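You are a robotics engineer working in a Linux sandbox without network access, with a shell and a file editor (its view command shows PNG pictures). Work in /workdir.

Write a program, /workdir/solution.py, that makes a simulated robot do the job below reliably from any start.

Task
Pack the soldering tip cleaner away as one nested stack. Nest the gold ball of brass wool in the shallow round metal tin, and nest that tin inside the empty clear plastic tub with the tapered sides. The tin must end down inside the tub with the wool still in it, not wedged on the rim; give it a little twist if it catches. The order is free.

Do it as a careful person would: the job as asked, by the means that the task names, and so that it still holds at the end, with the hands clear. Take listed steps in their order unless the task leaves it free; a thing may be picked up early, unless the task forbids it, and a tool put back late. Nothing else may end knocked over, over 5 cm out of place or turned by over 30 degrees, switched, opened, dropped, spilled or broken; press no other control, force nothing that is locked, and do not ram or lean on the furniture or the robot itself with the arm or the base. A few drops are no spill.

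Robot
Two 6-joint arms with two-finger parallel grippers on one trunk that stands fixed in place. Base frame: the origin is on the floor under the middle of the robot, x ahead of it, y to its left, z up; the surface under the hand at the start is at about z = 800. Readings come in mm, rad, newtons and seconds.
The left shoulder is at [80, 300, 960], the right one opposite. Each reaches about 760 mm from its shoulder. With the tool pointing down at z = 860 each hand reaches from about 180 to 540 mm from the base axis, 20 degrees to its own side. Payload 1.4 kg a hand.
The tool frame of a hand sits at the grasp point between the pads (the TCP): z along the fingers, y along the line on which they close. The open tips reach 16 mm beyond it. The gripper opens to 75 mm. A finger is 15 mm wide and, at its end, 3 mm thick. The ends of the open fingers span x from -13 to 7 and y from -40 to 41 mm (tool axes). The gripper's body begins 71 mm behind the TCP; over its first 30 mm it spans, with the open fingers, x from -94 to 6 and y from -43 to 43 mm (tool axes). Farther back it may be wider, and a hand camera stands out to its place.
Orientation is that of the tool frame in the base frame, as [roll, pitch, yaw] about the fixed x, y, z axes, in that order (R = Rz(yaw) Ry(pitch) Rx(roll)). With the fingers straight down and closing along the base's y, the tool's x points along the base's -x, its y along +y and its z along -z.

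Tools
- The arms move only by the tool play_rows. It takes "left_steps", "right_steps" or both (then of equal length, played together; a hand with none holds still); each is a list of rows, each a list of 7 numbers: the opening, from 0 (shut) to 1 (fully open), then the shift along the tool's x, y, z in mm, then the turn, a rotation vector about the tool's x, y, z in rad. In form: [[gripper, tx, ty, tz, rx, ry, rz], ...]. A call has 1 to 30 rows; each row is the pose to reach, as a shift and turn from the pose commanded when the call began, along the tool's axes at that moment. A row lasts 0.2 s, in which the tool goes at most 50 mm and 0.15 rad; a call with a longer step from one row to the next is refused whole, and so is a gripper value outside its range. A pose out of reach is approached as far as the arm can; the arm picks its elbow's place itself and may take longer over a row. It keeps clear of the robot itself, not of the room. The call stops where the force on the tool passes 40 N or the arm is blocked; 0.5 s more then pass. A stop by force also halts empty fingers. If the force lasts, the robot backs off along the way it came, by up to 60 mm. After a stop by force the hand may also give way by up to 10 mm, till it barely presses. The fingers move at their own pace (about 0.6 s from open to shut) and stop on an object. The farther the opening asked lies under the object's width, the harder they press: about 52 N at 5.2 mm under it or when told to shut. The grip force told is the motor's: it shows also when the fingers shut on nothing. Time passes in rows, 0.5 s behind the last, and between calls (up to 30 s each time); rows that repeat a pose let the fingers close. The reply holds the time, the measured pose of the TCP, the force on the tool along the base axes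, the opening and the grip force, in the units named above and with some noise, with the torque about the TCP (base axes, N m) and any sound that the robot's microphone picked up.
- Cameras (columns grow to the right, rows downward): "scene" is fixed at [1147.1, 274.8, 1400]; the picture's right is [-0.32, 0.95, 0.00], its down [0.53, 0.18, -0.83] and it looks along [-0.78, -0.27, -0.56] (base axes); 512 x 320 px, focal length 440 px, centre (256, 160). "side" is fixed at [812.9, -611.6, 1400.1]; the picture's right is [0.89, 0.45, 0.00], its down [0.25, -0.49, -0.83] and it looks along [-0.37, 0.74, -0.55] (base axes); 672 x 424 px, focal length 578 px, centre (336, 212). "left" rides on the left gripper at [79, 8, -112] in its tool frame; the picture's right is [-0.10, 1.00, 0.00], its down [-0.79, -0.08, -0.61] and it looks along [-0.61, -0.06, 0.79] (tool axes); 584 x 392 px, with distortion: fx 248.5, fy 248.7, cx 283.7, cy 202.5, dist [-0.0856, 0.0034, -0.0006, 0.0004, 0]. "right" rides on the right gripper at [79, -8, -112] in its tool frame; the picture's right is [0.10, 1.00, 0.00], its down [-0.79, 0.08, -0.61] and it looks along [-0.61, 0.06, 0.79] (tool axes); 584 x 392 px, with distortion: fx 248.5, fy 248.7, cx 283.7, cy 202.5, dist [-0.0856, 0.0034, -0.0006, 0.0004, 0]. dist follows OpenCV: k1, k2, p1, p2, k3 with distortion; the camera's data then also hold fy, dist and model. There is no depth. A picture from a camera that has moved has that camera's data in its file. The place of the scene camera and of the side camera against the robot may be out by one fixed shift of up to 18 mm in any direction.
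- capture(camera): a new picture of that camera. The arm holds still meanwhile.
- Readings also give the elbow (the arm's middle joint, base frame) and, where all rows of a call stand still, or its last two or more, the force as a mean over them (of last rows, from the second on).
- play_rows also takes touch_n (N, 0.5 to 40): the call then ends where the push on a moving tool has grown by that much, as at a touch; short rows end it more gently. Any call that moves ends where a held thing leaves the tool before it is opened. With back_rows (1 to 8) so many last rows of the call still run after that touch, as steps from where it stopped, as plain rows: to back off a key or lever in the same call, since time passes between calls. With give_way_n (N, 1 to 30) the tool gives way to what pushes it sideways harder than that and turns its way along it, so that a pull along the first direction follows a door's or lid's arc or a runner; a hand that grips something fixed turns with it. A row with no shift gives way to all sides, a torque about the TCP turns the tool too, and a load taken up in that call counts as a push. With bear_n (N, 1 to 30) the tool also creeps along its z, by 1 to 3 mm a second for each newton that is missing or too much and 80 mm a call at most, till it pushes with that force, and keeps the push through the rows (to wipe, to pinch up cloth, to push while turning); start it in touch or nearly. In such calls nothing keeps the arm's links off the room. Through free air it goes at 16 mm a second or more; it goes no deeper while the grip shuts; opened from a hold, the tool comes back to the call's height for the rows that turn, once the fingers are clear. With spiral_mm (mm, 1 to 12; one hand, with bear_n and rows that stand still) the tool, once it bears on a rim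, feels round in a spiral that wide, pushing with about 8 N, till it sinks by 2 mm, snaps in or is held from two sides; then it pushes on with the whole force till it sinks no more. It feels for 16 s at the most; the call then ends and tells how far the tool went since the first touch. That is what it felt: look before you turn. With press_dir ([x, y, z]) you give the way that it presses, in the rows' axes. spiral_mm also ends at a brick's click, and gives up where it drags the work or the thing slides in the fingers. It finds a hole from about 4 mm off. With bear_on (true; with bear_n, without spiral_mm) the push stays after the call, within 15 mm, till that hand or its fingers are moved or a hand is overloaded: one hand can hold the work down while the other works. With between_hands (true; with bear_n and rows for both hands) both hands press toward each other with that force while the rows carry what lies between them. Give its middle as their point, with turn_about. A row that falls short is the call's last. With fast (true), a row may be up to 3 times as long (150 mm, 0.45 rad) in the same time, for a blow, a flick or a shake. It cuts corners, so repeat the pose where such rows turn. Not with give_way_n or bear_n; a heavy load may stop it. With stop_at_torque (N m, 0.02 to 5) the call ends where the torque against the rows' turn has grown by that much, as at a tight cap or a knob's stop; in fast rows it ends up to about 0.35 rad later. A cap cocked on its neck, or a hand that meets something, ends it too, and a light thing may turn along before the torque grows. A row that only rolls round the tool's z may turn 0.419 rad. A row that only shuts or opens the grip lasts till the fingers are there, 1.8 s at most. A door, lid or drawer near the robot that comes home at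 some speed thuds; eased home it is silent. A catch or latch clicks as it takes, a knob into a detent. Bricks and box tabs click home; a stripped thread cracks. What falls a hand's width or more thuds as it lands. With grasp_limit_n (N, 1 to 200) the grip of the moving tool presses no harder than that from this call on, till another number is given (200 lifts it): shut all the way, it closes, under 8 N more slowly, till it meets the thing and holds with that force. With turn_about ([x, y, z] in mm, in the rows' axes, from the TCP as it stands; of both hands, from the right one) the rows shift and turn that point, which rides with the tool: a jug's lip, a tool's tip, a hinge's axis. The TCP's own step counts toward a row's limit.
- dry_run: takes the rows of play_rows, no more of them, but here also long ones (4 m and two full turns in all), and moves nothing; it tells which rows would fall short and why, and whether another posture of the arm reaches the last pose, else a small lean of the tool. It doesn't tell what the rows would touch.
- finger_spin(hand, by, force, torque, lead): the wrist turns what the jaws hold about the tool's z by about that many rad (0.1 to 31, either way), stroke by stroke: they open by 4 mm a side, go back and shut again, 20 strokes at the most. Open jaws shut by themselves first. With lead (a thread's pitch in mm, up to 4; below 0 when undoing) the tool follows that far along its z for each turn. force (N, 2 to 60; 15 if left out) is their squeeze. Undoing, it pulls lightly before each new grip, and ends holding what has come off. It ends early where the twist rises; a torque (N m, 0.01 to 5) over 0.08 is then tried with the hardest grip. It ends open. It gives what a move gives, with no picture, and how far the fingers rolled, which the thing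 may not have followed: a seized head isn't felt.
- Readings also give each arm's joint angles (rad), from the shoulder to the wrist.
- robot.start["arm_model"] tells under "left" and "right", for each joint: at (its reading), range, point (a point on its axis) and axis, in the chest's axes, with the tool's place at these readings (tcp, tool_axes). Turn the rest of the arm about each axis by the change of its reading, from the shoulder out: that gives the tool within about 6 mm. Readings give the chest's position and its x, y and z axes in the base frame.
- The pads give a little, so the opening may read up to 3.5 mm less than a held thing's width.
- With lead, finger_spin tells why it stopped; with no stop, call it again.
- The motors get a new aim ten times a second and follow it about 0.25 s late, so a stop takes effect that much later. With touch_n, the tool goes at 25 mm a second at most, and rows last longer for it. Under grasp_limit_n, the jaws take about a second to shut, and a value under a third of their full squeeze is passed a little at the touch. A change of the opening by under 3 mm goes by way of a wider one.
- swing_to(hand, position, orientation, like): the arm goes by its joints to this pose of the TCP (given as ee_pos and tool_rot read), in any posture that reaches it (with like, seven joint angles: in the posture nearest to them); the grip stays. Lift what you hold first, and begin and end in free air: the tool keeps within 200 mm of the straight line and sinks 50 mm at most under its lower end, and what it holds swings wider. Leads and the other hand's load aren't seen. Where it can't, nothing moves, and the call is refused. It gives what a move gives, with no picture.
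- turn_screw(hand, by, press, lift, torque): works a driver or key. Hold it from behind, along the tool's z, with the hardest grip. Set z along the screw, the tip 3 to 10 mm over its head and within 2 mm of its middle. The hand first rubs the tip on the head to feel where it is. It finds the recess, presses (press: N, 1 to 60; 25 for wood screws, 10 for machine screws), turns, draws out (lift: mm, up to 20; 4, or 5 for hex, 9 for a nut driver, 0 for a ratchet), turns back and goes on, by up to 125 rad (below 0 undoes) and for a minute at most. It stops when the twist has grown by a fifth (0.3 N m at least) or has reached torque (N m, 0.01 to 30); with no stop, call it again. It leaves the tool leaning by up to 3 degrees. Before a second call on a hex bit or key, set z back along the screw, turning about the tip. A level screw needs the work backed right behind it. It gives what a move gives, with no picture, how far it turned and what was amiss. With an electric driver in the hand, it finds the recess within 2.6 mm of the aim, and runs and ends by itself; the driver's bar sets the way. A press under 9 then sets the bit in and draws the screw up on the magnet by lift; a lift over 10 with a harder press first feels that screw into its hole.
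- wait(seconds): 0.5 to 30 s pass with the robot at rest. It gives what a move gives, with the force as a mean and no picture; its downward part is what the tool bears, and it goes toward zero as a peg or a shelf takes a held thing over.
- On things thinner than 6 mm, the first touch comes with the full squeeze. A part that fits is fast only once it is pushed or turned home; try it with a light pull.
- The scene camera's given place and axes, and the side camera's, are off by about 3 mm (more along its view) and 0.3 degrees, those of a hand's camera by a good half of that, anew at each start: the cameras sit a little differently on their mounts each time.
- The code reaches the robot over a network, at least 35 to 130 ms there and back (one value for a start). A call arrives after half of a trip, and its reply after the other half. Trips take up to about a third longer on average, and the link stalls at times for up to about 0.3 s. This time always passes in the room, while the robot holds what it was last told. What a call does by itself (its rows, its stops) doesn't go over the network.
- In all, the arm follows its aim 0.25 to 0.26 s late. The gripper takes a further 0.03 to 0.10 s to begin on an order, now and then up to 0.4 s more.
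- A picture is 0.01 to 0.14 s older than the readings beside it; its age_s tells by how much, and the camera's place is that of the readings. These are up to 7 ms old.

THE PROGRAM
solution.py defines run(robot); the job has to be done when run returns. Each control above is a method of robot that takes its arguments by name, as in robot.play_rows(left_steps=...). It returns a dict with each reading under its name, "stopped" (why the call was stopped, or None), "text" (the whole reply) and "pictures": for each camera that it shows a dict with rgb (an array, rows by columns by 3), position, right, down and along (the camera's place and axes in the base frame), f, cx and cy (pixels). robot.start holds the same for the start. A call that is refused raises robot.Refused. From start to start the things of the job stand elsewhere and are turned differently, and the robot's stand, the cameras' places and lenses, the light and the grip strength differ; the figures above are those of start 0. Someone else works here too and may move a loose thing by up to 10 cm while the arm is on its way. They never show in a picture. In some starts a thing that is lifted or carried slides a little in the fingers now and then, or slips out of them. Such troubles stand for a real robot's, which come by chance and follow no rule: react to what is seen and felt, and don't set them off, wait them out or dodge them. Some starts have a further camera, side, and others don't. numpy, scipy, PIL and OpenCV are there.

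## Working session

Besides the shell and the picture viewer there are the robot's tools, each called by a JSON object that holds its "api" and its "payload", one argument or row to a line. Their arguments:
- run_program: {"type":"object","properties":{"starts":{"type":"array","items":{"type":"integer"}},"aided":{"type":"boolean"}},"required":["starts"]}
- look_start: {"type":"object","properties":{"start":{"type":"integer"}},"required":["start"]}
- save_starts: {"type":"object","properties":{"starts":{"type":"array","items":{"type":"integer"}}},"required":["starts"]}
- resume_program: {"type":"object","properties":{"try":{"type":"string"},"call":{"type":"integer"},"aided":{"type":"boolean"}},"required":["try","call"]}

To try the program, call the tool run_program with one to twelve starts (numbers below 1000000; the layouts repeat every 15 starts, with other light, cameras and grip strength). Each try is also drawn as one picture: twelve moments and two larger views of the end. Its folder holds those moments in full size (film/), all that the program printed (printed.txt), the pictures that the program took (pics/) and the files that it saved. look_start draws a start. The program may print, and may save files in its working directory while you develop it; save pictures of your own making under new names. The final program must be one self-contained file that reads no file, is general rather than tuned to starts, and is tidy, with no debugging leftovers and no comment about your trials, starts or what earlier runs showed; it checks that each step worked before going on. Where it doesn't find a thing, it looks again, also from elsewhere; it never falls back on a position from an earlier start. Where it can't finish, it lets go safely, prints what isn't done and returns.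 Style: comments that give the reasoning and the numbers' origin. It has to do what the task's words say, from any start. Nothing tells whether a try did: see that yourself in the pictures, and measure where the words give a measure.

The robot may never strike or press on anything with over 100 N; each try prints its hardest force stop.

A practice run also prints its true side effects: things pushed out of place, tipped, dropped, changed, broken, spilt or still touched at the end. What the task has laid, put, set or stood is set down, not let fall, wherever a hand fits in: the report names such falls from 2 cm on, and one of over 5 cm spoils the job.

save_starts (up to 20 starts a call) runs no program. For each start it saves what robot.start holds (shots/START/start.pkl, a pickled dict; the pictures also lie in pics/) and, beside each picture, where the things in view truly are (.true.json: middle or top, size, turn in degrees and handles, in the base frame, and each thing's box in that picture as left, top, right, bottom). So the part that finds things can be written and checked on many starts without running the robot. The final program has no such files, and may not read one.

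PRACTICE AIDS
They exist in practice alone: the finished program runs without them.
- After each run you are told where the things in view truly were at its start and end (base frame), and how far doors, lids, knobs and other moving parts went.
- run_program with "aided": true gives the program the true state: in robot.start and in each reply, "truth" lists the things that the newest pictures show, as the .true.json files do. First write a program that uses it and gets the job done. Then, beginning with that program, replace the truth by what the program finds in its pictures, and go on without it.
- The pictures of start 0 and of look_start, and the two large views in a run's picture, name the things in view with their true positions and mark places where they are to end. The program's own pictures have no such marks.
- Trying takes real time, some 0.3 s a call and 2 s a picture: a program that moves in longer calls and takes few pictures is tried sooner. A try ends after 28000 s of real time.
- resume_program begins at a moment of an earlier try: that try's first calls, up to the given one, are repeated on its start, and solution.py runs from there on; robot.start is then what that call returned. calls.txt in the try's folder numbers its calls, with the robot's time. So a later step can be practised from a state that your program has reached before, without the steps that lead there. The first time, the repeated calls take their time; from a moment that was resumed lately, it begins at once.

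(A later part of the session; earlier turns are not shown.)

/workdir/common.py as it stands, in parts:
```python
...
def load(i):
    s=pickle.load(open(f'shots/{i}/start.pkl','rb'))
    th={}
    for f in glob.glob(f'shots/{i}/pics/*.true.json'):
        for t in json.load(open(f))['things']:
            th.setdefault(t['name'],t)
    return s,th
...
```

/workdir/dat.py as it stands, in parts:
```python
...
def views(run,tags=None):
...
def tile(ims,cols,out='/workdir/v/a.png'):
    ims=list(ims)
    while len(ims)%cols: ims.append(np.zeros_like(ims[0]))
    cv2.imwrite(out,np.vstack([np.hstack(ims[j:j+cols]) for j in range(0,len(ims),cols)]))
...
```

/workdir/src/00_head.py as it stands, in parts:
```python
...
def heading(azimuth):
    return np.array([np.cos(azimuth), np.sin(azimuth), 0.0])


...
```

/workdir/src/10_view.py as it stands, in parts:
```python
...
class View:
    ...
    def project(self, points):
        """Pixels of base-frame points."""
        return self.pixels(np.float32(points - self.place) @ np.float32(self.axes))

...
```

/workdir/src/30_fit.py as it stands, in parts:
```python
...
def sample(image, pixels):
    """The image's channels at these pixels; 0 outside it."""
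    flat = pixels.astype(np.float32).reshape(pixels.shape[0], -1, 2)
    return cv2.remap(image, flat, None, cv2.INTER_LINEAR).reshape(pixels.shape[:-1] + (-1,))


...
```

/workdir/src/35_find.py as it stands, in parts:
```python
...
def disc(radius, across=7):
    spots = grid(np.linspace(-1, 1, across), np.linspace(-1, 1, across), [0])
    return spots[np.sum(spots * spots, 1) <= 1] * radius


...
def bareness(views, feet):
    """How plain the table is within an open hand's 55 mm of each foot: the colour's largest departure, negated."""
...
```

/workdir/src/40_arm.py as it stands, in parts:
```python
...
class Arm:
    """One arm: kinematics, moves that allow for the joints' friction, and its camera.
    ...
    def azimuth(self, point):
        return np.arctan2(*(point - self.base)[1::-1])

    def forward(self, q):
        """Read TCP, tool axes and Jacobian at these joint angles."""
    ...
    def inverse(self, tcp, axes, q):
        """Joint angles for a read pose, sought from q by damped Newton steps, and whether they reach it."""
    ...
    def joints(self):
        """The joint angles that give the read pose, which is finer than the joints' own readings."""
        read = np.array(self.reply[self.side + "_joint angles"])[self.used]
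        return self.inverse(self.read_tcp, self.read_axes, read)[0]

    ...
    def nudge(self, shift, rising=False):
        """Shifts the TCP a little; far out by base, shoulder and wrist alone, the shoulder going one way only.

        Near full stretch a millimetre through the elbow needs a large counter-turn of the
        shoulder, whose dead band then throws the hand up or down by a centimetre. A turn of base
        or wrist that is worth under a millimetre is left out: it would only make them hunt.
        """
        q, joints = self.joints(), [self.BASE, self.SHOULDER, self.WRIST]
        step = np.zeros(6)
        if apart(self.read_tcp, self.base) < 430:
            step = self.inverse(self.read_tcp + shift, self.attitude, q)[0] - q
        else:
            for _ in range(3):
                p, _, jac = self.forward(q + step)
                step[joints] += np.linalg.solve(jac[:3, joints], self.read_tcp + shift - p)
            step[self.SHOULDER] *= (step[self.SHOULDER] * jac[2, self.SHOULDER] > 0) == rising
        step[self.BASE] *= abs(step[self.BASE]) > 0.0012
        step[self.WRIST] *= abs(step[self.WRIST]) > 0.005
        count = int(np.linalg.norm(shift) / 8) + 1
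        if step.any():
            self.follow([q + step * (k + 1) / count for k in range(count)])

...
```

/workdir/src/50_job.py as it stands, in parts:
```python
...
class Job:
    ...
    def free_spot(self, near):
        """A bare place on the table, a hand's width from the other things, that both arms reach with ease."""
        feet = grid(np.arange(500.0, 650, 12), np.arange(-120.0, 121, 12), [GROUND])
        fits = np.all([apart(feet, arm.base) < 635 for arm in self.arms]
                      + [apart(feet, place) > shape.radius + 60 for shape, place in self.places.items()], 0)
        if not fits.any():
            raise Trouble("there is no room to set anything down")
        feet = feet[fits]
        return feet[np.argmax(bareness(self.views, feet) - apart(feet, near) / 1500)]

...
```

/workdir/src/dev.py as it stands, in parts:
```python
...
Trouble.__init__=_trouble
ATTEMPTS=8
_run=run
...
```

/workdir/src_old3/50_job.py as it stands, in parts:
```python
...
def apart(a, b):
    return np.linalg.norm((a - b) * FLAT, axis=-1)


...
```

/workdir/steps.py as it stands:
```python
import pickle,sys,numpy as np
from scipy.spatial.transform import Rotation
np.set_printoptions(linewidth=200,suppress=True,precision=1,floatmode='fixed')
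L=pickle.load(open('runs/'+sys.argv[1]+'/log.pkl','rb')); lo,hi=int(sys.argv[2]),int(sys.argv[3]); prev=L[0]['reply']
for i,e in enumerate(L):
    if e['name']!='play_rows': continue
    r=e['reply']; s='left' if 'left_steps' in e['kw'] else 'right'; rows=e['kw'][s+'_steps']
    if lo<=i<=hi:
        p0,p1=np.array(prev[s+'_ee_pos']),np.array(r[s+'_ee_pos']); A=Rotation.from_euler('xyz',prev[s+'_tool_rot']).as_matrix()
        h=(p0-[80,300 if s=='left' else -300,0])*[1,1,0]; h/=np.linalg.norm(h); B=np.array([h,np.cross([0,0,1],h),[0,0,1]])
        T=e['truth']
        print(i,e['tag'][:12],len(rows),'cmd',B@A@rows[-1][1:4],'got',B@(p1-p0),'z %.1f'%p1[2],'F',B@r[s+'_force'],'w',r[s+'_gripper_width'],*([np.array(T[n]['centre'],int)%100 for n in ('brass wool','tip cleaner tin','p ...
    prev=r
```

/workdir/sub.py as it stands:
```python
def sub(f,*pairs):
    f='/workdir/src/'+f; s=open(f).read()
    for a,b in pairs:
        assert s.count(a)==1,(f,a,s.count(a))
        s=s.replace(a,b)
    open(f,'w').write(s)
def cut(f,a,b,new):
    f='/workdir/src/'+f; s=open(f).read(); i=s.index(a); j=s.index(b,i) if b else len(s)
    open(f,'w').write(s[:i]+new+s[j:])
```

{"api": "resume_program", "payload": {
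  "try": "028_start19",
  "call": 124,
  "aided": true
}}

```text
start 19: the program ran to its end; ended at 1213 s after 565 calls; force stops 0; side effects: none; picture: runs/043_start19/film.png
truly, at the start (base frame, mm): brass wool middle [681.0, -78.0, 813.0], turned -85.0 degrees; tip cleaner tin middle [630.0, 50.0, 812.0], turned -90.0 degrees; plastic tub middle [642.0, 173.0, 824.0], turned -137.0 degrees; cleaning brush middle [515.0, -330.0, 817.0], turned -78.0 degrees; rechargeable battery middle [508.0, 376.0, 828.0], turned -15.0 degrees; repair form pad middle [529.0, 276.0, 803.0], turned -97.0 degrees; rechargeable battery middle [510.0, 398.0, 828.0], turned -38.0 degrees; cross-head terminal screw middle [523.0, -206.0, 828.0], turned to 0.0 degrees (shut 0.0, open 340.0); rechargeable battery middle [511.0, 419.0, 828.0], turned -61.0 degrees; terminal block middle [525.0, -190.0, 813.0], turned -97.0 degrees; slotted terminal screw middle [527.0, -174.0, 828.0], turned to 0.0 degrees (shut 0.0, open 340.0); battery rack middle [512.0, 430.0, 808.0], turned -94.0 degrees; rechargeable battery middle [513.0, 441.0, 828.0], turned -84.0 degrees; lid middle [610.0, -300.0, 847.0], turned -120.0 degrees; rechargeable battery middle [514.0, 462.0, 828.0], turned -107.0 degrees; flux jar middle [610.0, -300.0, 825.0], turned -120.0 degrees
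truly, at the end (base frame, mm): brass wool middle [503.0, 122.0, 817.0], turned -172.0 degrees; tip cleaner tin middle [502.0, 122.0, 812.0], turned -173.0 degrees; plastic tub middle [647.0, 174.0, 824.0], turned -142.0 degrees; cleaning brush middle [515.0, -330.0, 817.0], turned -78.0 degrees; rechargeable battery middle [508.0, 376.0, 828.0], turned -15.0 degrees; repair form pad middle [529.0, 276.0, 803.0], turned -97.0 degrees; rechargeable battery middle [510.0, 398.0, 828.0], turned -38.0 degrees; cross-head terminal screw middle [523.0, -206.0, 828.0], turned to 0.0 degrees (shut 0.0, open 340.0); rechargeable battery middle [511.0, 419.0, 828.0], turned -61.0 degrees; terminal block middle [525.0, -190.0, 813.0], turned -97.0 degrees; slotted terminal screw middle [527.0, -174.0, 828.0], turned to 0.0 degrees (shut 0.0, open 340.0); battery rack middle [512.0, 430.0, 808.0], turned -94.0 degrees; rechargeable battery middle [513.0, 441.0, 828.0], turned -84.0 degrees; rechargeable battery middle [514.0, 462.0, 828.0], turned -107.0 degrees; lid middle [610.0, -300.0, 847.0], turned -120.0 degrees; flux jar middle [610.0, -300.0, 825.0], turned -120.0 degrees
truly, parts that move: cross-head terminal screw turns from 0 (shut) to 340 (open) degrees: 0 at the start, 0 to 0 on the way, 0 at the end; slotted terminal screw turns from 0 (shut) to 340 (open) degrees: 0 at the start, 0 to 0 on the way, 0 at the end; pouch zip slides from 0 (shut) to 110 (open) mm: 0 at the start, 0 to 0 on the way, 0 at the end; tool pouch lid turns from 0 (shut) to 160 (open) degrees: -0 at the start, -0 to -0 on the way, -0 at the end; bit case lid turns from 0 (shut) to 150 (open) degrees: -0 at the start, -0 to -0 on the way, -0 at the end; spares drawer slides from 0 (shut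) to 300 (open) mm: 0 at the start, 0 to 0 on the way, 0 at the end
T: resumed
T: the left arm was stopped: stopped in row 10 (left hand): the arm was b
T: the fallen tin had to be put right
T: the wool is out of sight
T: the fallen wool had to be put right
T: the fallen wool had to be put right
T: the wool has been moved
T: the left arm was stopped: stopped in row 11 (left hand): the held thin
Not done: the wool, tin and tub are not one stack, as the left arm was stopped: stopped in row 11 (left hand): the held thing left the tool; the commanded pose is now the measured one.
```

{"api": "resume_program", "payload": {
  "try": "028_start21",
  "call": 106,
  "aided": true
}}

```text
start 21: the program ran to its end; ended at 1266 s after 672 calls; force stops 0; side effects: none; picture: runs/044_start21/film.png
truly, at the start (base frame, mm): brass wool middle [663.0, -119.0, 813.0], turned 1.0 degrees; tip cleaner tin middle [670.0, 5.0, 812.0], turned 94.0 degrees; plastic tub middle [692.0, 123.0, 824.0], turned -137.0 degrees; rechargeable battery middle [558.0, 326.0, 828.0], turned -15.0 degrees; rechargeable battery middle [560.0, 348.0, 828.0], turned -38.0 degrees; rechargeable battery middle [561.0, 369.0, 828.0], turned -61.0 degrees; cleaning brush middle [565.0, -380.0, 817.0], turned -78.0 degrees; rechargeable battery middle [563.0, 391.0, 828.0], turned -84.0 degrees; battery rack middle [562.0, 380.0, 808.0], turned -94.0 degrees; terminal block middle [575.0, -240.0, 813.0], turned -97.0 degrees; rechargeable battery middle [564.0, 412.0, 828.0], turned -107.0 degrees; repair form pad middle [579.0, 226.0, 803.0], turned -97.0 degrees; rechargeable battery middle [566.0, 434.0, 828.0], turned -130.0 degrees; lid middle [660.0, -350.0,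 847.0], turned -120.0 degrees; flux jar middle [660.0, -350.0, 825.0], turned -120.0 degrees; radio board middle [585.0, -115.0, 809.0], turned -114.0 degrees
truly, at the end (base frame, mm): brass wool middle [689.0, 124.0, 821.0], turned -20.0 degrees; tip cleaner tin middle [689.0, 124.0, 816.0], turned -1.0 degrees; plastic tub middle [692.0, 124.0, 824.0], turned -137.0 degrees; rechargeable battery middle [558.0, 326.0, 828.0], turned -15.0 degrees; rechargeable battery middle [560.0, 348.0, 828.0], turned -38.0 degrees; rechargeable battery middle [561.0, 369.0, 828.0], turned -61.0 degrees; cross-head terminal screw middle [573.0, -256.0, 828.0], turned to 0.0 degrees (shut 0.0, open 340.0); cleaning brush middle [565.0, -380.0, 817.0], turned -78.0 degrees; rechargeable battery middle [563.0, 391.0, 828.0], turned -84.0 degrees; battery rack middle [562.0, 380.0, 808.0], turned -94.0 degrees; terminal block middle [575.0, -240.0, 813.0], turned -97.0 degrees; slotted terminal screw middle [577.0, -224.0, 828.0], turned to 0.0 degrees (shut 0.0, open 340.0); rechargeable battery middle [564.0, 412.0, 828.0], turned -107.0 degrees; repair form pad middle [579.0, 226.0, 803.0], turned -97.0 degrees; rechargeable battery middle [566.0, 434.0, 828.0], turned -130.0 degrees; lid middle [660.0, -350.0, 847.0], turned -120.0 degrees
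truly, parts that move: pouch zip slides from 0 (shut) to 110 (open) mm: 0 at the start, 0 to 0 on the way, 0 at the end; tool pouch lid turns from 0 (shut) to 160 (open) degrees: -0 at the start, -0 to -0 on the way, -0 at the end; bit case latch turns from 0 (shut) to 75 (open) degrees: 0 at the start, 0 to 0 on the way, 0 at the end; bit case lid turns from 0 (shut) to 150 (open) degrees: -0 at the start, -0 to -0 on the way, -0 at the end; slotted terminal screw turns from 0 (shut) to 340 (open) degrees: 0 at the start, 0 to 0 on the way, 0 at the end; cross-head terminal screw turns from 0 (shut) to 340 (open) degrees: 0 at the start, 0 to 0 on the way, 0 at the end; spares drawer slides from 0 (shut) to 300 (open) mm: 0 at the start, 0 to 0 on the way, 0 at the end; tool drawer slides from 0 (shut) to 300 (open) mm: 0 at the start, 0 to 0 on the way, 0 at the end
T: resumed
T: the fallen tin had to be put right
T: the fallen wool had to be put right
T: the wool does not go into the tin
The wool is in the tin, and the tin is in the tub.
```

```bash
cd /workdir && grep -v "match\|search\|aimed\|mount\|sunk\|fit" runs/043_start19/notes.txt | cut -c1-170 | sed 's/tub64.*//'| head -70; echo; grep -v "match\|search\|mount\|fit" runs/044_start21/notes.txt | cut -c1-170 | sed 's/tub69.*//'| awk '$1>380'
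```

```text
1 TROUBLE  resumed ool564,19,825/40 tin627,91,830/90 
22 STOCK ['wool', 'tin', 'tub']
26 FIND seek tin* 10939 0.21 [ 8.  2. -0.] tilt 90 az -103
34 FIND examine tin* 7460 0.19 [-7.  0.  5.] tilt 89 az -104
62 PICKED tin* left tilt 43 skew 0.2 tips up 24.5 fwd 7.7 lat 3.8 w 23.8 ool564,19,825/40 tin627,93,830/88 
83 SET DOWN ool564,19,825/40 tin376,206,830/90 
91 FIND examine tin* 4923 0.22 [-9.  2.  6.] tilt 91 az -164
121 PICKED tin* left tilt 52 skew 0.7 tips up 23.6 fwd 9.7 lat 0.5 w 60.2 ool564,19,825/40 tin375,207,830/90 
124 PITCH 76 [-0.  1.  3.] tilt 22 az 146 ool564,19,825/40 tin364,192,874/22 
147 SET DOWN ool564,19,825/40 tin365,194,812/0 
148 TROUBLE examine the left arm was stopped: stopped in row 10 (left hand): the arm was blocked (hand on some ool564,19,825/40 tin365,194,812/0 
180 STOCK ['wool', 'tin', 'tub']
184 FIND seek tin* 14886 0.15 [ 394. -304.   26.] tilt 89 az -170
193 FIND examine tin* 3482 0.12 [ 392. -293.   25.] tilt 83 az -168
205 FIND examine tin* 5009 0.22 [-10.   3.  11.] tilt 4 az 3
226 PICKED tin* left tilt 30 skew 0.4 tips up 13.1 fwd 1.5 lat 0.7 w 58.2 ool564,19,825/40 tin364,196,813/0 
247 SET DOWN ool564,19,825/40 tin498,116,812/0 
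247 TROUBLE work the fallen tin had to be put right ool564,19,825/40 tin498,116,812/0 
269 STOCK ['wool', 'tin', 'tub']
281 TROUBLE locate the wool is out of sight ool564,19,825/40 tin498,116,812/0 
303 STOCK ['wool', 'tin', 'tub']
307 FIND seek wool* 14621 0.18 [ 1. -3.  0.] tilt 36 az -20
315 FIND examine wool* 8615 0.19 [-7.  1.  6.] tilt 36 az -20
341 PICKED wool* left tilt 41 skew 0.2 tips up 19.2 fwd -0.1 lat 2.0 w 49.2 ool565,20,825/40 tin498,116,812/0 
360 SET DOWN ool499,-95,822/26 tin498,116,812/0 
360 TROUBLE work the fallen wool had to be put right ool499,-95,822/26 tin498,116,812/0 
382 STOCK ['wool', 'tin', 'tub']
386 FIND seek wool* 16715 0.20 [ 1. -3.  4.] tilt 40 az -109
395 FIND examine wool* 5039 0.20 [8. 0. 4.] tilt 45 az -148
420 PICKED wool* right tilt 44 skew 0.2 tips up 18.6 fwd 3.5 lat 0.1 w 50.5 ool501,-97,822/24 tin498,116,812/0 
437 SET DOWN ool602,-4,817/11 tin498,116,812/0 
437 TROUBLE work the fallen wool had to be put right ool602,-4,817/11 tin498,116,812/0 
459 STOCK ['wool', 'tin', 'tub']
472 TROUBLE pick the wool has been moved ool602,-4,817/11 tin498,116,812/0 
482 STOCK ['wool', 'tin', 'tub']
506 PICKED wool right tilt 45 skew -0.4 tips up 10.7 fwd -0.8 lat -0.5 w 49.0 ool606,-6,817/10 tin498,116,812/0 
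523 RELEASED ool502,118,817/0 tin501,118,812/0 
525 seated True ool502,118,817/0 tin501,118,812/0 
556 PICKED full left tilt 47 skew -0.4 tips up 15.8 fwd -0.7 lat -1.6 w 59.0 ool502,118,817/0 tin501,118,813/0 
558 TROUBLE aim the left arm was stopped: stopped in row 11 (left hand): the held thing left the tool; the ool503,122,817/0 tin502,122,812/0 
565 END ool503,122,817/0 tin502,122,812/0 

388 STOCK ['wool', 'tin', 'tub']
409 PICKED wool left tilt 38 skew -0.4 tips up 13.4 fwd 1.7 lat -0.5 w 50.2 ool500,-86,813/0 tin561,86,812/0 
420 sunk True [-1.8  0.7  0.8] ool561,89,850/1 tin561,86,812/0 
425 sunk True [-0.4 -0.7 -1.9] ool561,90,845/1 tin561,86,812/0 
425 aimed tips up 13.9 fwd 0.9 lat -0.7 w 50.0 ool561,90,845/1 tin561,86,812/0 
432 sunk False [ 1.7 -0.7  6.9] ool564,89,838/1 tin561,86,813/0 
442 sunk True [-1.   0.   0.4] ool559,91,848/2 tin561,86,812/0 
444 sunk True [-0.6  0.8 -1.1] ool559,91,845/2 tin561,86,812/0 
444 aimed tips up 13.9 fwd 1.2 lat -0.7 w 50.0 ool559,91,845/2 tin561,86,812/0 
451 sunk False [ 2.5 -0.6  7.7] ool562,90,838/2 tin562,86,812/0 
459 sunk True [-1.  -0.2 -1.5] ool564,86,847/0 tin562,86,812/0 
461 sunk True [-0.9  0.2 -1.1] ool564,85,845/0 tin562,86,812/0 
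461 aimed tips up 13.9 fwd 0.8 lat -0.7 w 50.0 ool564,85,845/0 tin562,86,812/0 
467 sunk False [ 3.3 -0.9  8.5] ool569,84,838/0 tin562,86,812/0 
467 TROUBLE lower_into the wool does not go into the tin ool569,84,838/0 tin562,86,812/0 
488 sunk False [ 0.6 -0.5  2.3] ool501,-85,814/2 tin562,86,812/0 
491 SET DOWN ool502,-86,813/0 tin562,86,812/0 
512 STOCK ['wool', 'tin', 'tub']
516 FIND seek wool* 19145 0.19 [ 2.  2. 14.] tilt 36 az -150
525 FIND examine wool* 5679 0.27 [ 5.  1. -3.] tilt 1 az 170
525 FIND seek tin* 19145 0.29 [ 3. -2. -0.] tilt 1 az 151
537 FIND examine tin* 5287 0.26 [ 7. -4. -1.] tilt 0 az 170
559 PICKED wool left tilt 36 skew 0.0 tips up 14.2 fwd -0.4 lat -0.7 w 50.5 ool501,-87,813/0 tin562,86,812/0 
568 sunk True [-1.4  1.1 -1.8] ool558,89,848/1 tin562,86,812/0 
569 sunk True [-0.6  1.  -0.7] ool558,89,848/1 tin562,86,812/0 
569 aimed tips up 15.2 fwd -1.7 lat -0.2 w 50.5 ool558,89,848/1 tin562,86,812/0 
577 sunk False [ 2.4 -0.6  5.6] ool561,88,837/4 tin562,86,812/0 
584 sunk True [-0.6 -0.3  0.6] ool555,91,849/4 tin561,87,812/0 
585 sunk True [ 0.2 -0.4  0.9] ool555,91,849/4 tin561,87,812/0 
585 aimed tips up 14.5 fwd -1.7 lat 0.0 w 50.5 ool555,91,849/4 tin561,87,812/0 
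594 sunk False [ 1.6 -0.1  5.5] ool556,90,838/5 tin561,87,812/0 
604 sunk True [-0.7  0.7  0.7] ool560,88,849/4 tin561,87,812/0 
608 sunk True [-0.5  0.1 -3.7] ool561,88,844/4 tin561,87,812/0 
608 aimed tips up 14.5 fwd -1.8 lat 0.0 w 50.5 ool561,88,844/4 tin561,87,812/0 
613 sunk True [-2.   0.5 -2. ] ool560,89,828/5 tin560,88,812/0 
616 RELEASED ool561,88,817/0 tin561,88,812/0 
618 seated True ool561,88,817/0 tin561,88,812/0 
643 PICKED full left tilt 49 skew -0.0 tips up 15.0 fwd 0.7 lat 1.2 w 57.4 ool561,89,817/0 tin561,89,813/0 
653 sunk True [ 0.3 -0.8 -0.7] ool692,123,874/0 tin692,123,870/0 
654 sunk True [ 0.4 -0.3 -0.8] ool692,123,874/0 tin692,123,870/0 
654 aimed tips up 16.0 fwd -2.3 lat -0.9 w 57.4 ool692,123,874/0 tin692,123,870/0 
661 sunk True [-2.8  0.  -2.4] ool690,124,837/2 tin690,124,833/2 
665 RELEASED ool689,124,821/0 tin689,124,816/0 
667 seated True ool689,124,821/0 tin689,124,816/0 
672 END ool689,124,821/0 tin689,124,816/0 
```

```bash
cd /workdir && python3 steps.py 044_start21 421 432 x; python3 steps.py 044_start21 460 467 x; python3 steps.py 044_start21 568 577 x;  python3 steps.py 044_start21 607 613 x; python3 steps.py 043_start19 138 152; python3 - <<'E'
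import pickle
L=pickle.load(open('/workdir/runs/043_start19/log.pkl','rb'))
for i in (146,147,148): r=L[i]['reply']; print(r['stopped'],r['left_joint angles'],r['left_ee_pos'],r['left_tool_rot'])
E
```

```text
422 aim 2 cmd [-0.4 -0.0 -2.4] got [-0.5 -0.2 -2.0] z 871.8 F [-0.9 -0.6  0.9] w 50.2 [60 89 48] [61 86 12] [92 23 24]
423 aim 2 cmd [-0.1 -0.0 -0.5] got [-0.2 -0.1 -1.1] z 870.7 F [-3.0 -1.6  1.1] w 50.0 [60 90 47] [61 86 12] [92 23 24]
424 aim 2 cmd [3.3 0.3 1.0] got [ 1.4  1.1 -0.7] z 870.0 F [-2.9 -0.6  0.1] w 50.0 [61 90 46] [61 86 12] [92 23 24]
425 aim 2 cmd [ 0.0 -2.7  0.0] got [-0.1 -2.1 -0.4] z 869.6 F [-3.1  0.5  0.2] w 50.0 [61 90 45] [61 86 12] [92 23 24]
426 lower_into 2 cmd [-1.0  1.3 -5.5] got [-0.7  1.0 -6.1] z 863.5 F [-6.9 -0.7 -0.9] w 50.0 [61 90 39] [61 86 12] [92 23 24]
427 lower_into 2 cmd [ 0.6  0.0 -3.6] got [ 0.9  0.1 -1.3] z 862.2 F [-6.3 -1.0  1.3] w 50.0 [61 90 38] [61 86 12] [92 23 24]
428 lower_into 2 cmd [-0.6 -0.1 -3.3] got [1.8 0.0 0.0] z 862.2 F [-0.7 -0.2  2.4] w 50.0 [63 89 38] [61 86 12] [92 23 24]
429 lower_into 2 cmd [-2.5 -0.2 -3.4] got [ 0.1 -0.4 -0.5] z 861.7 F [-8.2 -1.5  1.4] w 50.0 [64 89 38] [61 86 13] [92 23 24]
430 lower_into 2 cmd [-1.6 -0.1 -2.8] got [0.2 0.1 0.1] z 861.8 F [ 1.1 -0.4  2.8] w 50.0 [64 89 38] [61 86 13] [92 23 24]
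431 lower_into 2 cmd [-1.8 -0.2 -2.9] got [-0.2  0.1 -0.1] z 861.7 F [-5.3 -1.3  3.4] w 50.0 [64 89 38] [61 86 13] [92 23 24]
432 lower_into 2 cmd [-1.6 -0.1 -2.8] got [ 0.0  0.0 -0.2] z 861.5 F [-4.3 -0.1  3.5] w 50.0 [64 89 38] [61 86 13] [92 23 24]
461 aim 2 cmd [ 1.2  0.1 -2.0] got [ 0.7 -0.3 -2.2] z 869.0 F [-5.7  0.2 -1.2] w 50.0 [64 85 45] [62 86 12] [92 23 24]
462 lower_into 2 cmd [ 0.7  0.1 -5.0] got [ 1.8  0.2 -4.0] z 865.0 F [-3.2  0.8  1.2] w 50.0 [66 85 40] [62 86 12] [92 23 24]
463 lower_into 2 cmd [-0.9 -0.1 -4.8] got [ 0.9  0.2 -2.6] z 862.4 F [-4.0 -0.2  0.7] w 50.0 [67 84 38] [62 86 12] [92 23 24]
464 lower_into 2 cmd [-0.6 -0.1 -3.3] got [ 1.2  0.5 -0.5] z 861.9 F [-3.2  0.8  1.8] w 50.0 [69 84 38] [62 86 12] [92 23 24]
465 lower_into 2 cmd [-0.7 -0.1 -2.7] got [ 0.2 -0.1 -0.2] z 861.7 F [-4.6 -1.3  1.6] w 50.0 [69 84 38] [62 86 12] [92 23 24]
466 lower_into 2 cmd [-2.5 -0.2 -3.4] got [ 0.0 -0.3  0.2] z 861.9 F [-3.4 -0.5  1.9] w 50.0 [69 84 38] [62 86 12] [92 23 24]
467 lower_into 2 cmd [-2.5 -0.2 -3.5] got [ 0.0  0.2 -0.2] z 861.7 F [-4.7 -0.9  2.9] w 50.0 [69 84 38] [62 86 12] [92 23 24]
568 aim 2 cmd [-0.4 -0.0 -2.4] got [-0.5  0.2 -3.4] z 872.6 F [-4.6  0.5  0.2] w 50.5 [58 89 48] [62 86 12] [92 23 24]
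570 lower_into 2 cmd [ 0.7  0.0 -5.0] got [ 1.6 -0.7 -1.7] z 870.9 F [-1.2  0.0  0.2] w 50.5 [59 89 46] [62 86 12] [92 23 24]
571 lower_into 2 cmd [-0.9 -0.0 -5.1] got [-1.2  0.2 -6.8] z 864.1 F [-1.4  0.4  1.1] w 50.5 [58 89 39] [62 86 12] [92 23 24]
572 lower_into 2 cmd [ 0.4  0.0 -3.6] got [ 0.7  0.1 -1.6] z 862.5 F [-3.5 -0.2  1.9] w 50.5 [59 89 38] [62 86 12] [92 23 24]
573 lower_into 2 cmd [-0.6 -0.0 -3.2] got [ 0.5 -0.1 -0.1] z 862.4 F [-4.5  0.4  2.0] w 50.5 [59 89 38] [62 86 12] [92 23 24]
574 lower_into 2 cmd [-0.6 -0.0 -2.9] got [ 0.8 -0.2 -0.1] z 862.3 F [-3.3 -0.4  2.8] w 50.5 [60 89 38] [62 86 12] [92 23 24]
575 lower_into 2 cmd [-0.5 -0.0 -2.6] got [ 0.0 -0.5 -0.3] z 862.0 F [-4.8 -0.2  2.3] w 50.5 [60 89 38] [62 86 12] [92 23 24]
576 lower_into 2 cmd [-0.5 -0.0 -2.5] got [ 0.8  0.4 -0.5] z 861.5 F [-5.1  0.1  2.9] w 50.5 [61 88 37] [62 86 12] [92 23 24]
577 lower_into 2 cmd [-3.5 -0.1 -3.4] got [ 0.4  0.6 -0.8] z 860.7 F [-3.1  0.8  3.7] w 50.5 [61 88 37] [62 86 12] [92 23 24]
607 aim 2 cmd [ 2.0  0.0 -0.0] got [ 0.2 -0.0 -2.9] z 867.8 F [-6.0 -1.1 -1.2] w 50.5 [59 89 43] [61 87 12] [92 23 24]
608 aim 2 cmd [ 1.8  0.0 -0.0] got [1.8 0.2 0.7] z 868.5 F [-4.7 -0.5  0.6] w 50.5 [61 88 44] [61 87 12] [92 23 24]
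609 lower_into 2 cmd [ 0.3 -0.0 -5.0] got [ 2.6 -0.2 -2.3] z 866.2 F [-1.0  0.2  0.8] w 50.5 [63 87 41] [61 87 12] [92 23 24]
610 lower_into 2 cmd [-0.8 -0.0 -4.1] got [ 0.0  0.2 -3.4] z 862.8 F [-1.3 -0.3  1.8] w 50.5 [63 87 38] [61 87 12] [92 23 24]
611 lower_into 2 cmd [-3.7 -0.1 -4.1] got [-3.2 -0.7 -4.6] z 858.2 F [-2.4  0.0  0.4] w 50.5 [60 88 33] [61 88 12] [92 23 24]
612 lower_into 2 cmd [ 0.7  0.0 -2.1] got [-0.3  0.3 -2.2] z 856.0 F [-2.9  1.0  1.8] w 50.5 [60 89 31] [61 88 12] [92 23 24]
613 lower_into 2 cmd [ 1.1  0.0 -2.0] got [ 0.1  0.0 -3.3] z 852.7 F [-3.8 -0.2  0.9] w 50.5 [60 89 28] [60 88 12] [92 23 24]
138 set_down 2 cmd [-0.1  0.0 -2.0] got [-0.1 -0.0  0.0] z 830.7 F [-0.9  0.1  2.9] w 59.5
139 set_down 2 cmd [-0.0  0.0 -2.0] got [-0.1 -0.1 -0.1] z 830.6 F [-1.2  0.0  4.1] w 59.5
140 set_down 2 cmd [ 0.0  0.1 -2.0] got [-0.1  0.1 -0.1] z 830.5 F [ 0.3 -0.9  3.9] w 59.5
141 set_down 2 cmd [ 0.1  0.1 -2.0] got [-0.1  0.4 -0.1] z 830.4 F [-0.1 -0.5  3.8] w 59.5
142 set_down 2 cmd [ 0.2 -0.0 -2.0] got [-0.3 -0.0 -3.0] z 827.4 F [ 0.6 -0.7  2.9] w 59.5
143 set_down 3 cmd [0.0 0.0 0.0] got [ 1.4  0.2 -2.4] z 825.0 F [-0.9 -0.5  2.8] w 75.0
144 set_down 10 cmd [12.7  1.3 81.2] got [ 8.3  0.8 58.5] z 883.5 F [-0.2 -0.1 -2.2] w 75.0
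145 set_down 3 cmd [17.3  0.6 -2.0] got [17.5  0.9  7.0] z 890.5 F [-2.8  0.1  0.5] w 75.0
146 set_down 4 cmd [ 42.1   1.2 -15.3] got [ 39.9   1.2 -13.2] z 877.3 F [-5.5 -0.0  0.1] w 75.0
147 set_down 7 cmd [  23.7    0.8 -154.1] got [ -2.1  -0.6 -76.3] z 801.0 F [ 0.8 -1.5 21.9] w 75.0
148 examine 13 cmd [-33.1  -1.2 -40.9] got [16.9  0.3 23.3] z 824.3 F [-14.7  -1.6   0.4] w 75.0
149 let_go 3 cmd [0.0 0.0 0.0] got [ 6.1 -0.4 13.3] z 837.6 F [-11.5   1.2   6.1] w 75.0
150 let_go 8 cmd [-36.1  -2.8 -36.6] got [ -2.6  -0.1 -14.3] z 823.3 F [-13.4  -0.2   0.8] w 75.0
151 let_go 10 cmd [-40.1  -1.5 -32.2] got [ 3.0  0.1 -0.5] z 822.8 F [-12.4   0.1   1.9] w 75.0
152 let_go 10 cmd [-43.3  -1.9 -37.2] got [0.1 0.0 0.0] z 822.8 F [-12.0  -0.2   1.0] w 75.0
None [0.302, 1.0, 0.0, 0.813, 1.55, 1.539, 0.005] [439.0, 176.3, 877.3] [-3.11, -0.223, 2.845]
None [0.304, 1.454, 0.0, 0.309, 1.796, 1.546, 0.026] [436.8, 176.4, 801.0] [-3.128, -0.417, 2.868]
stopped in row 10 (left hand): the arm was blocked (hand on something outside); the commanded pose is now the measured one [0.305, 1.234, 0.0, 0.59, 1.593, 1.552, 0.035] [452.9, 171.1, 824.3] [-3.131, -0.277, 2.871]
```

View /workdir/runs/043_start19/film.png

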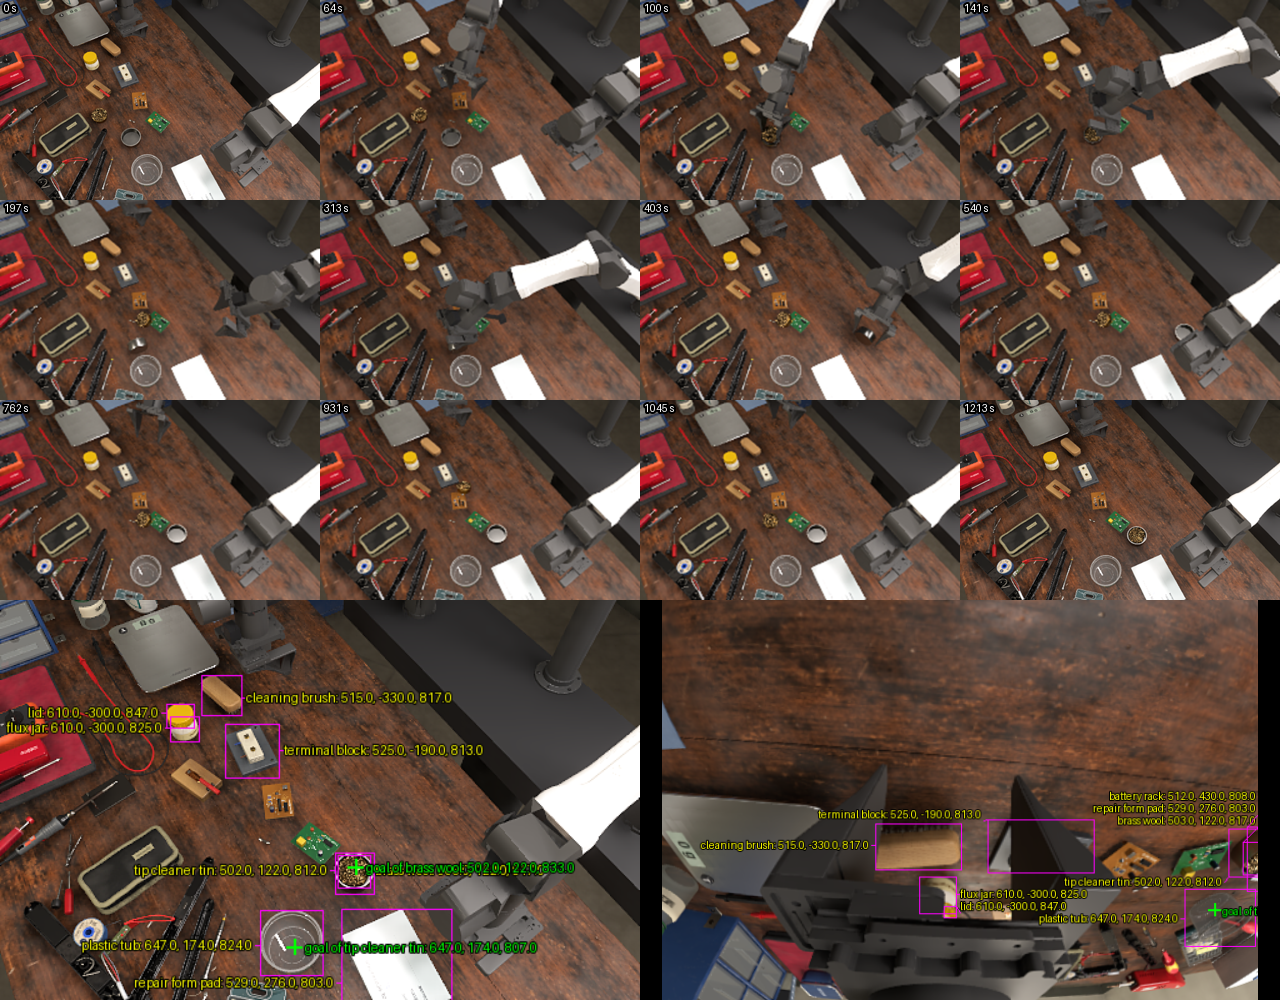

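```bash
cd /workdir && cat > t57.py <<'E'
from dat import *
V=views('runs/043_start19',('survey',))
for S in (V[:4],V[4:8]):
    print(S[0].side)
    for y in (-120,-60,0,60,120):
        row=[]
        for x in (420,440,460,480,500,520,560,600):
            f=np.array([[x,y,803.]]); pts=f[:,None]+disc(32)+UP*12
            seen=sum(sample(v.free,v.project(pts)).mean()>0.9 for v in S)
            row.append('%d %5.2f'%(seen,-bareness(S,f)[0]))
        print('%4d'%y,' | '.join(row))
tile([v.rgb[::-1,::-1,::-1] for v in V[:4]],2)
E
python3 t57.py
```

```text
left
-120 4  0.36 | 4  0.39 | 4  0.61 | 4  0.74 | 4  0.81 | 4  0.94 | 4  1.10 | 4  0.76
 -60 4  0.40 | 4  0.52 | 4  0.62 | 4  0.99 | 4  1.13 | 4  1.16 | 4  1.34 | 4  1.13
   0 2  0.44 | 2  0.49 | 4  0.76 | 4  1.08 | 4  1.27 | 4  1.45 | 4  1.61 | 4  1.58
  60 1  0.55 | 1  0.53 | 1  1.04 | 2  1.15 | 4  1.20 | 4  1.19 | 4  1.30 | 4  1.03
 120 0   inf | 1   inf | 1  0.38 | 1  0.41 | 1  0.60 | 2  0.64 | 4  0.59 | 4  1.15
right
-120 1  0.41 | 1  0.53 | 1  0.82 | 2  0.99 | 2  1.09 | 2  1.78 | 4  1.46 | 4  1.56
 -60 2  0.41 | 2  0.35 | 2  0.46 | 4  0.97 | 4  1.17 | 4  1.29 | 4  1.22 | 4  0.82
   0 4  0.32 | 4  0.35 | 4  0.68 | 4  1.21 | 4  1.36 | 4  1.68 | 4  1.86 | 4  2.07
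  60 4  0.42 | 4  0.35 | 4  0.89 | 4  1.28 | 4  1.51 | 4  1.65 | 4  2.01 | 4  1.86
 120 4  0.40 | 4  0.28 | 4  0.36 | 4  0.45 | 4  0.61 | 4  0.80 | 4  0.73 | 4  1.44
```

View /workdir/v/a.png

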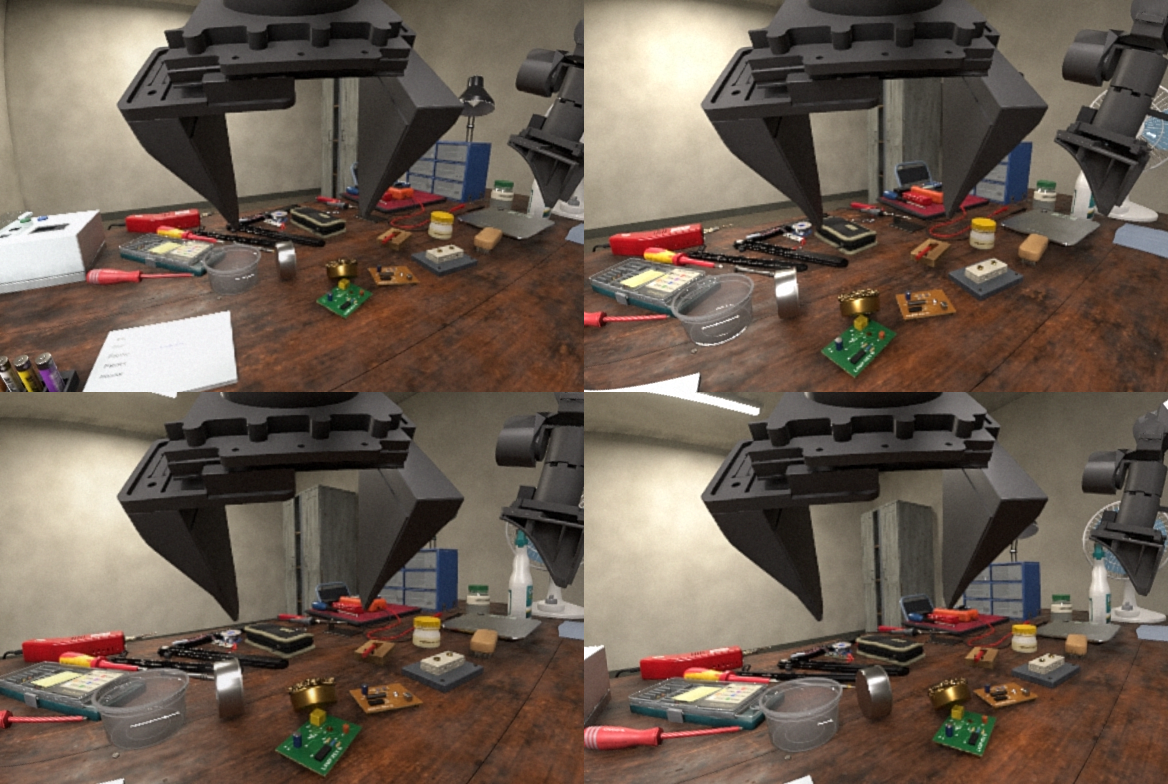

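```bash
cd /workdir && python3 - <<'E'
from sub import *
sub('40_arm.py',('''        step = np.zeros(6)
        if apart(self.read_tcp, self.base) < 430:
            step = self.inverse(self.read_tcp + shift, self.attitude, q)[0] - q
        else:
            for''','''        goal, reached = self.inverse(self.read_tcp + shift, self.attitude, q)
        step = goal - q
        if not reached or apart(self.read_tcp, self.base) > 430:
            step = np.zeros(6)
            for'''),
('''            step[self.SHOULDER] *= (step''','''            step = np.clip(q + step, *self.limits.T) - q
            step[self.SHOULDER] *= (step'''))
sub('50_job.py',('np.arange(500.0, 650, 12)','np.arange(445.0, 650, 12)'))
E
cat > t58.py <<'E'
from dat import *
L=pickle.load(open('runs/043_start19/log.pkl','rb'))
class Rb: start=L[0]['reply']
a=Arm(Rb,'left'); a.reply=L[143]['reply']; a.attitude=a.read_axes; print(a.limits.T.round(2).tolist(),a.joints().round(2).tolist(),a.read_tcp)
def fol(path):
    for q in path[-1:]: p,ax,_=a.forward(q); print(q.round(2).tolist(),p,np.degrees(np.arcsin(ax[:,2]@heading(a.azimuth(p)))))
a.follow=fol
for h in (20,40,65,90): a.nudge(UP*h,True)
E
python3 t58.py; python3 mkres.py $(cat odd.txt)
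```

```text
[[-2.58, -0.67, 0.3, -1.54, 0.03, -2.06], [3.02, 2.06, 3.05, 1.54, 3.11, 2.06]] [0.3, 0.92, 1.26, 1.36, 1.54, 0.01] [376.  195.2 825. ]
[0.3, 0.89, 1.23, 1.41, 1.54, 0.01] [376.  195.2 845. ] -22.33385376482269
[0.3, 0.86, 1.2, 1.48, 1.54, 0.01] [376.  195.2 865. ] -22.333908706520685
[0.3, 0.74, 1.26, 1.44, 1.54, 0.01] [376.  195.2 890. ] -17.206155526473204
[0.3, 0.67, 1.26, 1.46, 1.54, 0.01] [376.  195.2 915. ] -14.111786625795302
```

```bash
cd /workdir && sed -i 's/ATTEMPTS=8/ATTEMPTS=10/' src/dev.py && python3 mkres.py $(cat odd.txt)
```

```text
(no output)
```

{"api": "resume_program", "payload": {
  "try": "028_start15",
  "call": 147,
  "aided": true
}}

```text
start 15: the program ran to its end; ended at 457 s after 152 calls; force stops 0; side effects: none; picture: runs/045_start15/film.png
truly, at the start (base frame, mm): brass wool middle [623.0, -120.0, 813.0], turned -136.0 degrees; tip cleaner tin middle [630.0, 0.0, 812.0], turned -90.0 degrees; plastic tub middle [642.0, 123.0, 824.0], turned -137.0 degrees; rechargeable battery middle [508.0, 326.0, 828.0], turned -15.0 degrees; rechargeable battery middle [510.0, 348.0, 828.0], turned -38.0 degrees; cross-head terminal screw middle [523.0, -256.0, 828.0], turned to 0.0 degrees (shut 0.0, open 340.0); rechargeable battery middle [511.0, 369.0, 828.0], turned -61.0 degrees; cleaning brush middle [515.0, -380.0, 817.0], turned -78.0 degrees; rechargeable battery middle [513.0, 391.0, 828.0], turned -84.0 degrees; terminal block middle [525.0, -240.0, 813.0], turned -97.0 degrees; slotted terminal screw middle [527.0, -224.0, 828.0], turned to 0.0 degrees (shut 0.0, open 340.0); battery rack middle [512.0, 380.0, 808.0], turned -94.0 degrees; rechargeable battery middle [514.0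, 412.0, 828.0], turned -107.0 degrees; repair form pad middle [529.0, 226.0, 803.0], turned -97.0 degrees; rechargeable battery middle [516.0, 434.0, 828.0], turned -130.0 degrees; lid middle [610.0, -350.0, 847.0], turned -120.0 degrees
truly, at the end (base frame, mm): brass wool middle [646.0, 125.0, 821.0], turned -97.0 degrees; tip cleaner tin middle [646.0, 125.0, 816.0], turned -70.0 degrees; plastic tub middle [642.0, 123.0, 824.0], turned -137.0 degrees; rechargeable battery middle [508.0, 326.0, 828.0], turned -15.0 degrees; rechargeable battery middle [510.0, 348.0, 828.0], turned -38.0 degrees; cross-head terminal screw middle [523.0, -256.0, 828.0], turned to 0.0 degrees (shut 0.0, open 340.0); rechargeable battery middle [511.0, 369.0, 828.0], turned -61.0 degrees; cleaning brush middle [515.0, -380.0, 817.0], turned -78.0 degrees; rechargeable battery middle [513.0, 391.0, 828.0], turned -84.0 degrees; battery rack middle [512.0, 380.0, 808.0], turned -94.0 degrees; terminal block middle [525.0, -240.0, 813.0], turned -97.0 degrees; slotted terminal screw middle [527.0, -224.0, 828.0], turned to 0.0 degrees (shut 0.0, open 340.0); rechargeable battery middle [514.0, 412.0, 828.0], turned -107.0 degrees; repair form pad middle [529.0, 226.0, 803.0], turned -97.0 degrees; rechargeable battery middle [516.0, 434.0, 828.0], turned -130.0 degrees; lid middle [610.0, -350.0, 847.0], turned -120.0 degrees
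truly, parts that move: cross-head terminal screw turns from 0 (shut) to 340 (open) degrees: 0 at the start, 0 to 0 on the way, 0 at the end; slotted terminal screw turns from 0 (shut) to 340 (open) degrees: 0 at the start, 0 to 0 on the way, 0 at the end; pouch zip slides from 0 (shut) to 110 (open) mm: 0 at the start, 0 to 0 on the way, 0 at the end; bit case lid turns from 0 (shut) to 150 (open) degrees: -0 at the start, -0 to -0 on the way, -0 at the end; bit case latch turns from 0 (shut) to 75 (open) degrees: 0 at the start, 0 to 0 on the way, 0 at the end
T: resumed
T: the fallen tin had to be put right
The wool is in the tin, and the tin is in the tub.
```

{"api": "resume_program", "payload": {
  "try": "028_start23",
  "call": 106,
  "aided": true
}}

```text
start 23: the program ran to its end; ended at 1385 s after 751 calls; force stops 0; side effects: none; picture: runs/046_start23/film.png
truly, at the start (base frame, mm): brass wool middle [623.0, -115.0, 813.0], turned -57.0 degrees; tip cleaner tin middle [617.0, 13.0, 812.0], turned -81.0 degrees; plastic tub middle [642.0, 123.0, 824.0], turned -137.0 degrees; rechargeable battery middle [508.0, 326.0, 828.0], turned -15.0 degrees; rechargeable battery middle [510.0, 348.0, 828.0], turned -38.0 degrees; rechargeable battery middle [511.0, 369.0, 828.0], turned -61.0 degrees; cross-head terminal screw middle [523.0, -256.0, 828.0], turned to 0.0 degrees (shut 0.0, open 340.0); cleaning brush middle [515.0, -380.0, 817.0], turned -78.0 degrees; rechargeable battery middle [513.0, 391.0, 828.0], turned -84.0 degrees; battery rack middle [512.0, 380.0, 808.0], turned -94.0 degrees; terminal block middle [525.0, -240.0, 813.0], turned -97.0 degrees; slotted terminal screw middle [527.0, -224.0, 828.0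], turned to 0.0 degrees (shut 0.0, open 340.0); repair form pad middle [529.0, 226.0, 803.0], turned -97.0 degrees; lid middle [610.0, -350.0, 847.0], turned -120.0 degrees; flux jar middle [610.0, -350.0, 825.0], turned -120.0 degrees; radio board middle [535.0, -115.0, 809.0], turned -114.0 degrees
truly, at the end (base frame, mm): brass wool middle [642.0, 129.0, 821.0], turned 24.0 degrees; tip cleaner tin middle [642.0, 129.0, 816.0], turned 82.0 degrees; plastic tub middle [642.0, 126.0, 824.0], turned -144.0 degrees; rechargeable battery middle [508.0, 326.0, 828.0], turned -15.0 degrees; rechargeable battery middle [510.0, 348.0, 828.0], turned -38.0 degrees; rechargeable battery middle [511.0, 369.0, 828.0], turned -61.0 degrees; cross-head terminal screw middle [523.0, -256.0, 828.0], turned to 0.0 degrees (shut 0.0, open 340.0); cleaning brush middle [515.0, -380.0, 817.0], turned -78.0 degrees; rechargeable battery middle [513.0, 391.0, 828.0], turned -84.0 degrees; battery rack middle [512.0, 380.0, 808.0], turned -94.0 degrees; terminal block middle [525.0, -240.0, 813.0], turned -97.0 degrees; slotted terminal screw middle [527.0, -224.0, 828.0], turned to 0.0 degrees (shut 0.0, open 340.0); repair form pad middle [529.0, 226.0, 803.0], turned -97.0 degrees; lid middle [610.0, -350.0, 847.0], turned -120.0 degrees; flux jar middle [610.0, -350.0, 825.0], turned -120.0 degrees; radio board middle [535.0, -115.0, 809.0], turned -114.0 degrees
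truly, parts that move: cross-head terminal screw turns from 0 (shut) to 340 (open) degrees: 0 at the start, 0 to 0 on the way, 0 at the end; slotted terminal screw turns from 0 (shut) to 340 (open) degrees: 0 at the start, 0 to 0 on the way, 0 at the end; pouch zip slides from 0 (shut) to 110 (open) mm: 0 at the start, 0 to 0 on the way, 0 at the end; bit case lid turns from 0 (shut) to 150 (open) degrees: -0 at the start, -0 to -0 on the way, -0 at the end; spares drawer slides from 0 (shut) to 300 (open) mm: 0 at the start, 0 to 0 on the way, 0 at the end; bit case latch turns from 0 (shut) to 75 (open) degrees: 0 at the start, 0 to 0 on the way, 0 at the end
T: resumed
T: the fallen tin had to be put right
T: the tin with the wool is out of sight
T: the fallen wool had to be put right
T: the left arm was stopped: stopped in row 2 (left hand): the held thing
T: the fallen wool had to be put right
The wool is in the tin, and the tin is in the tub.
```

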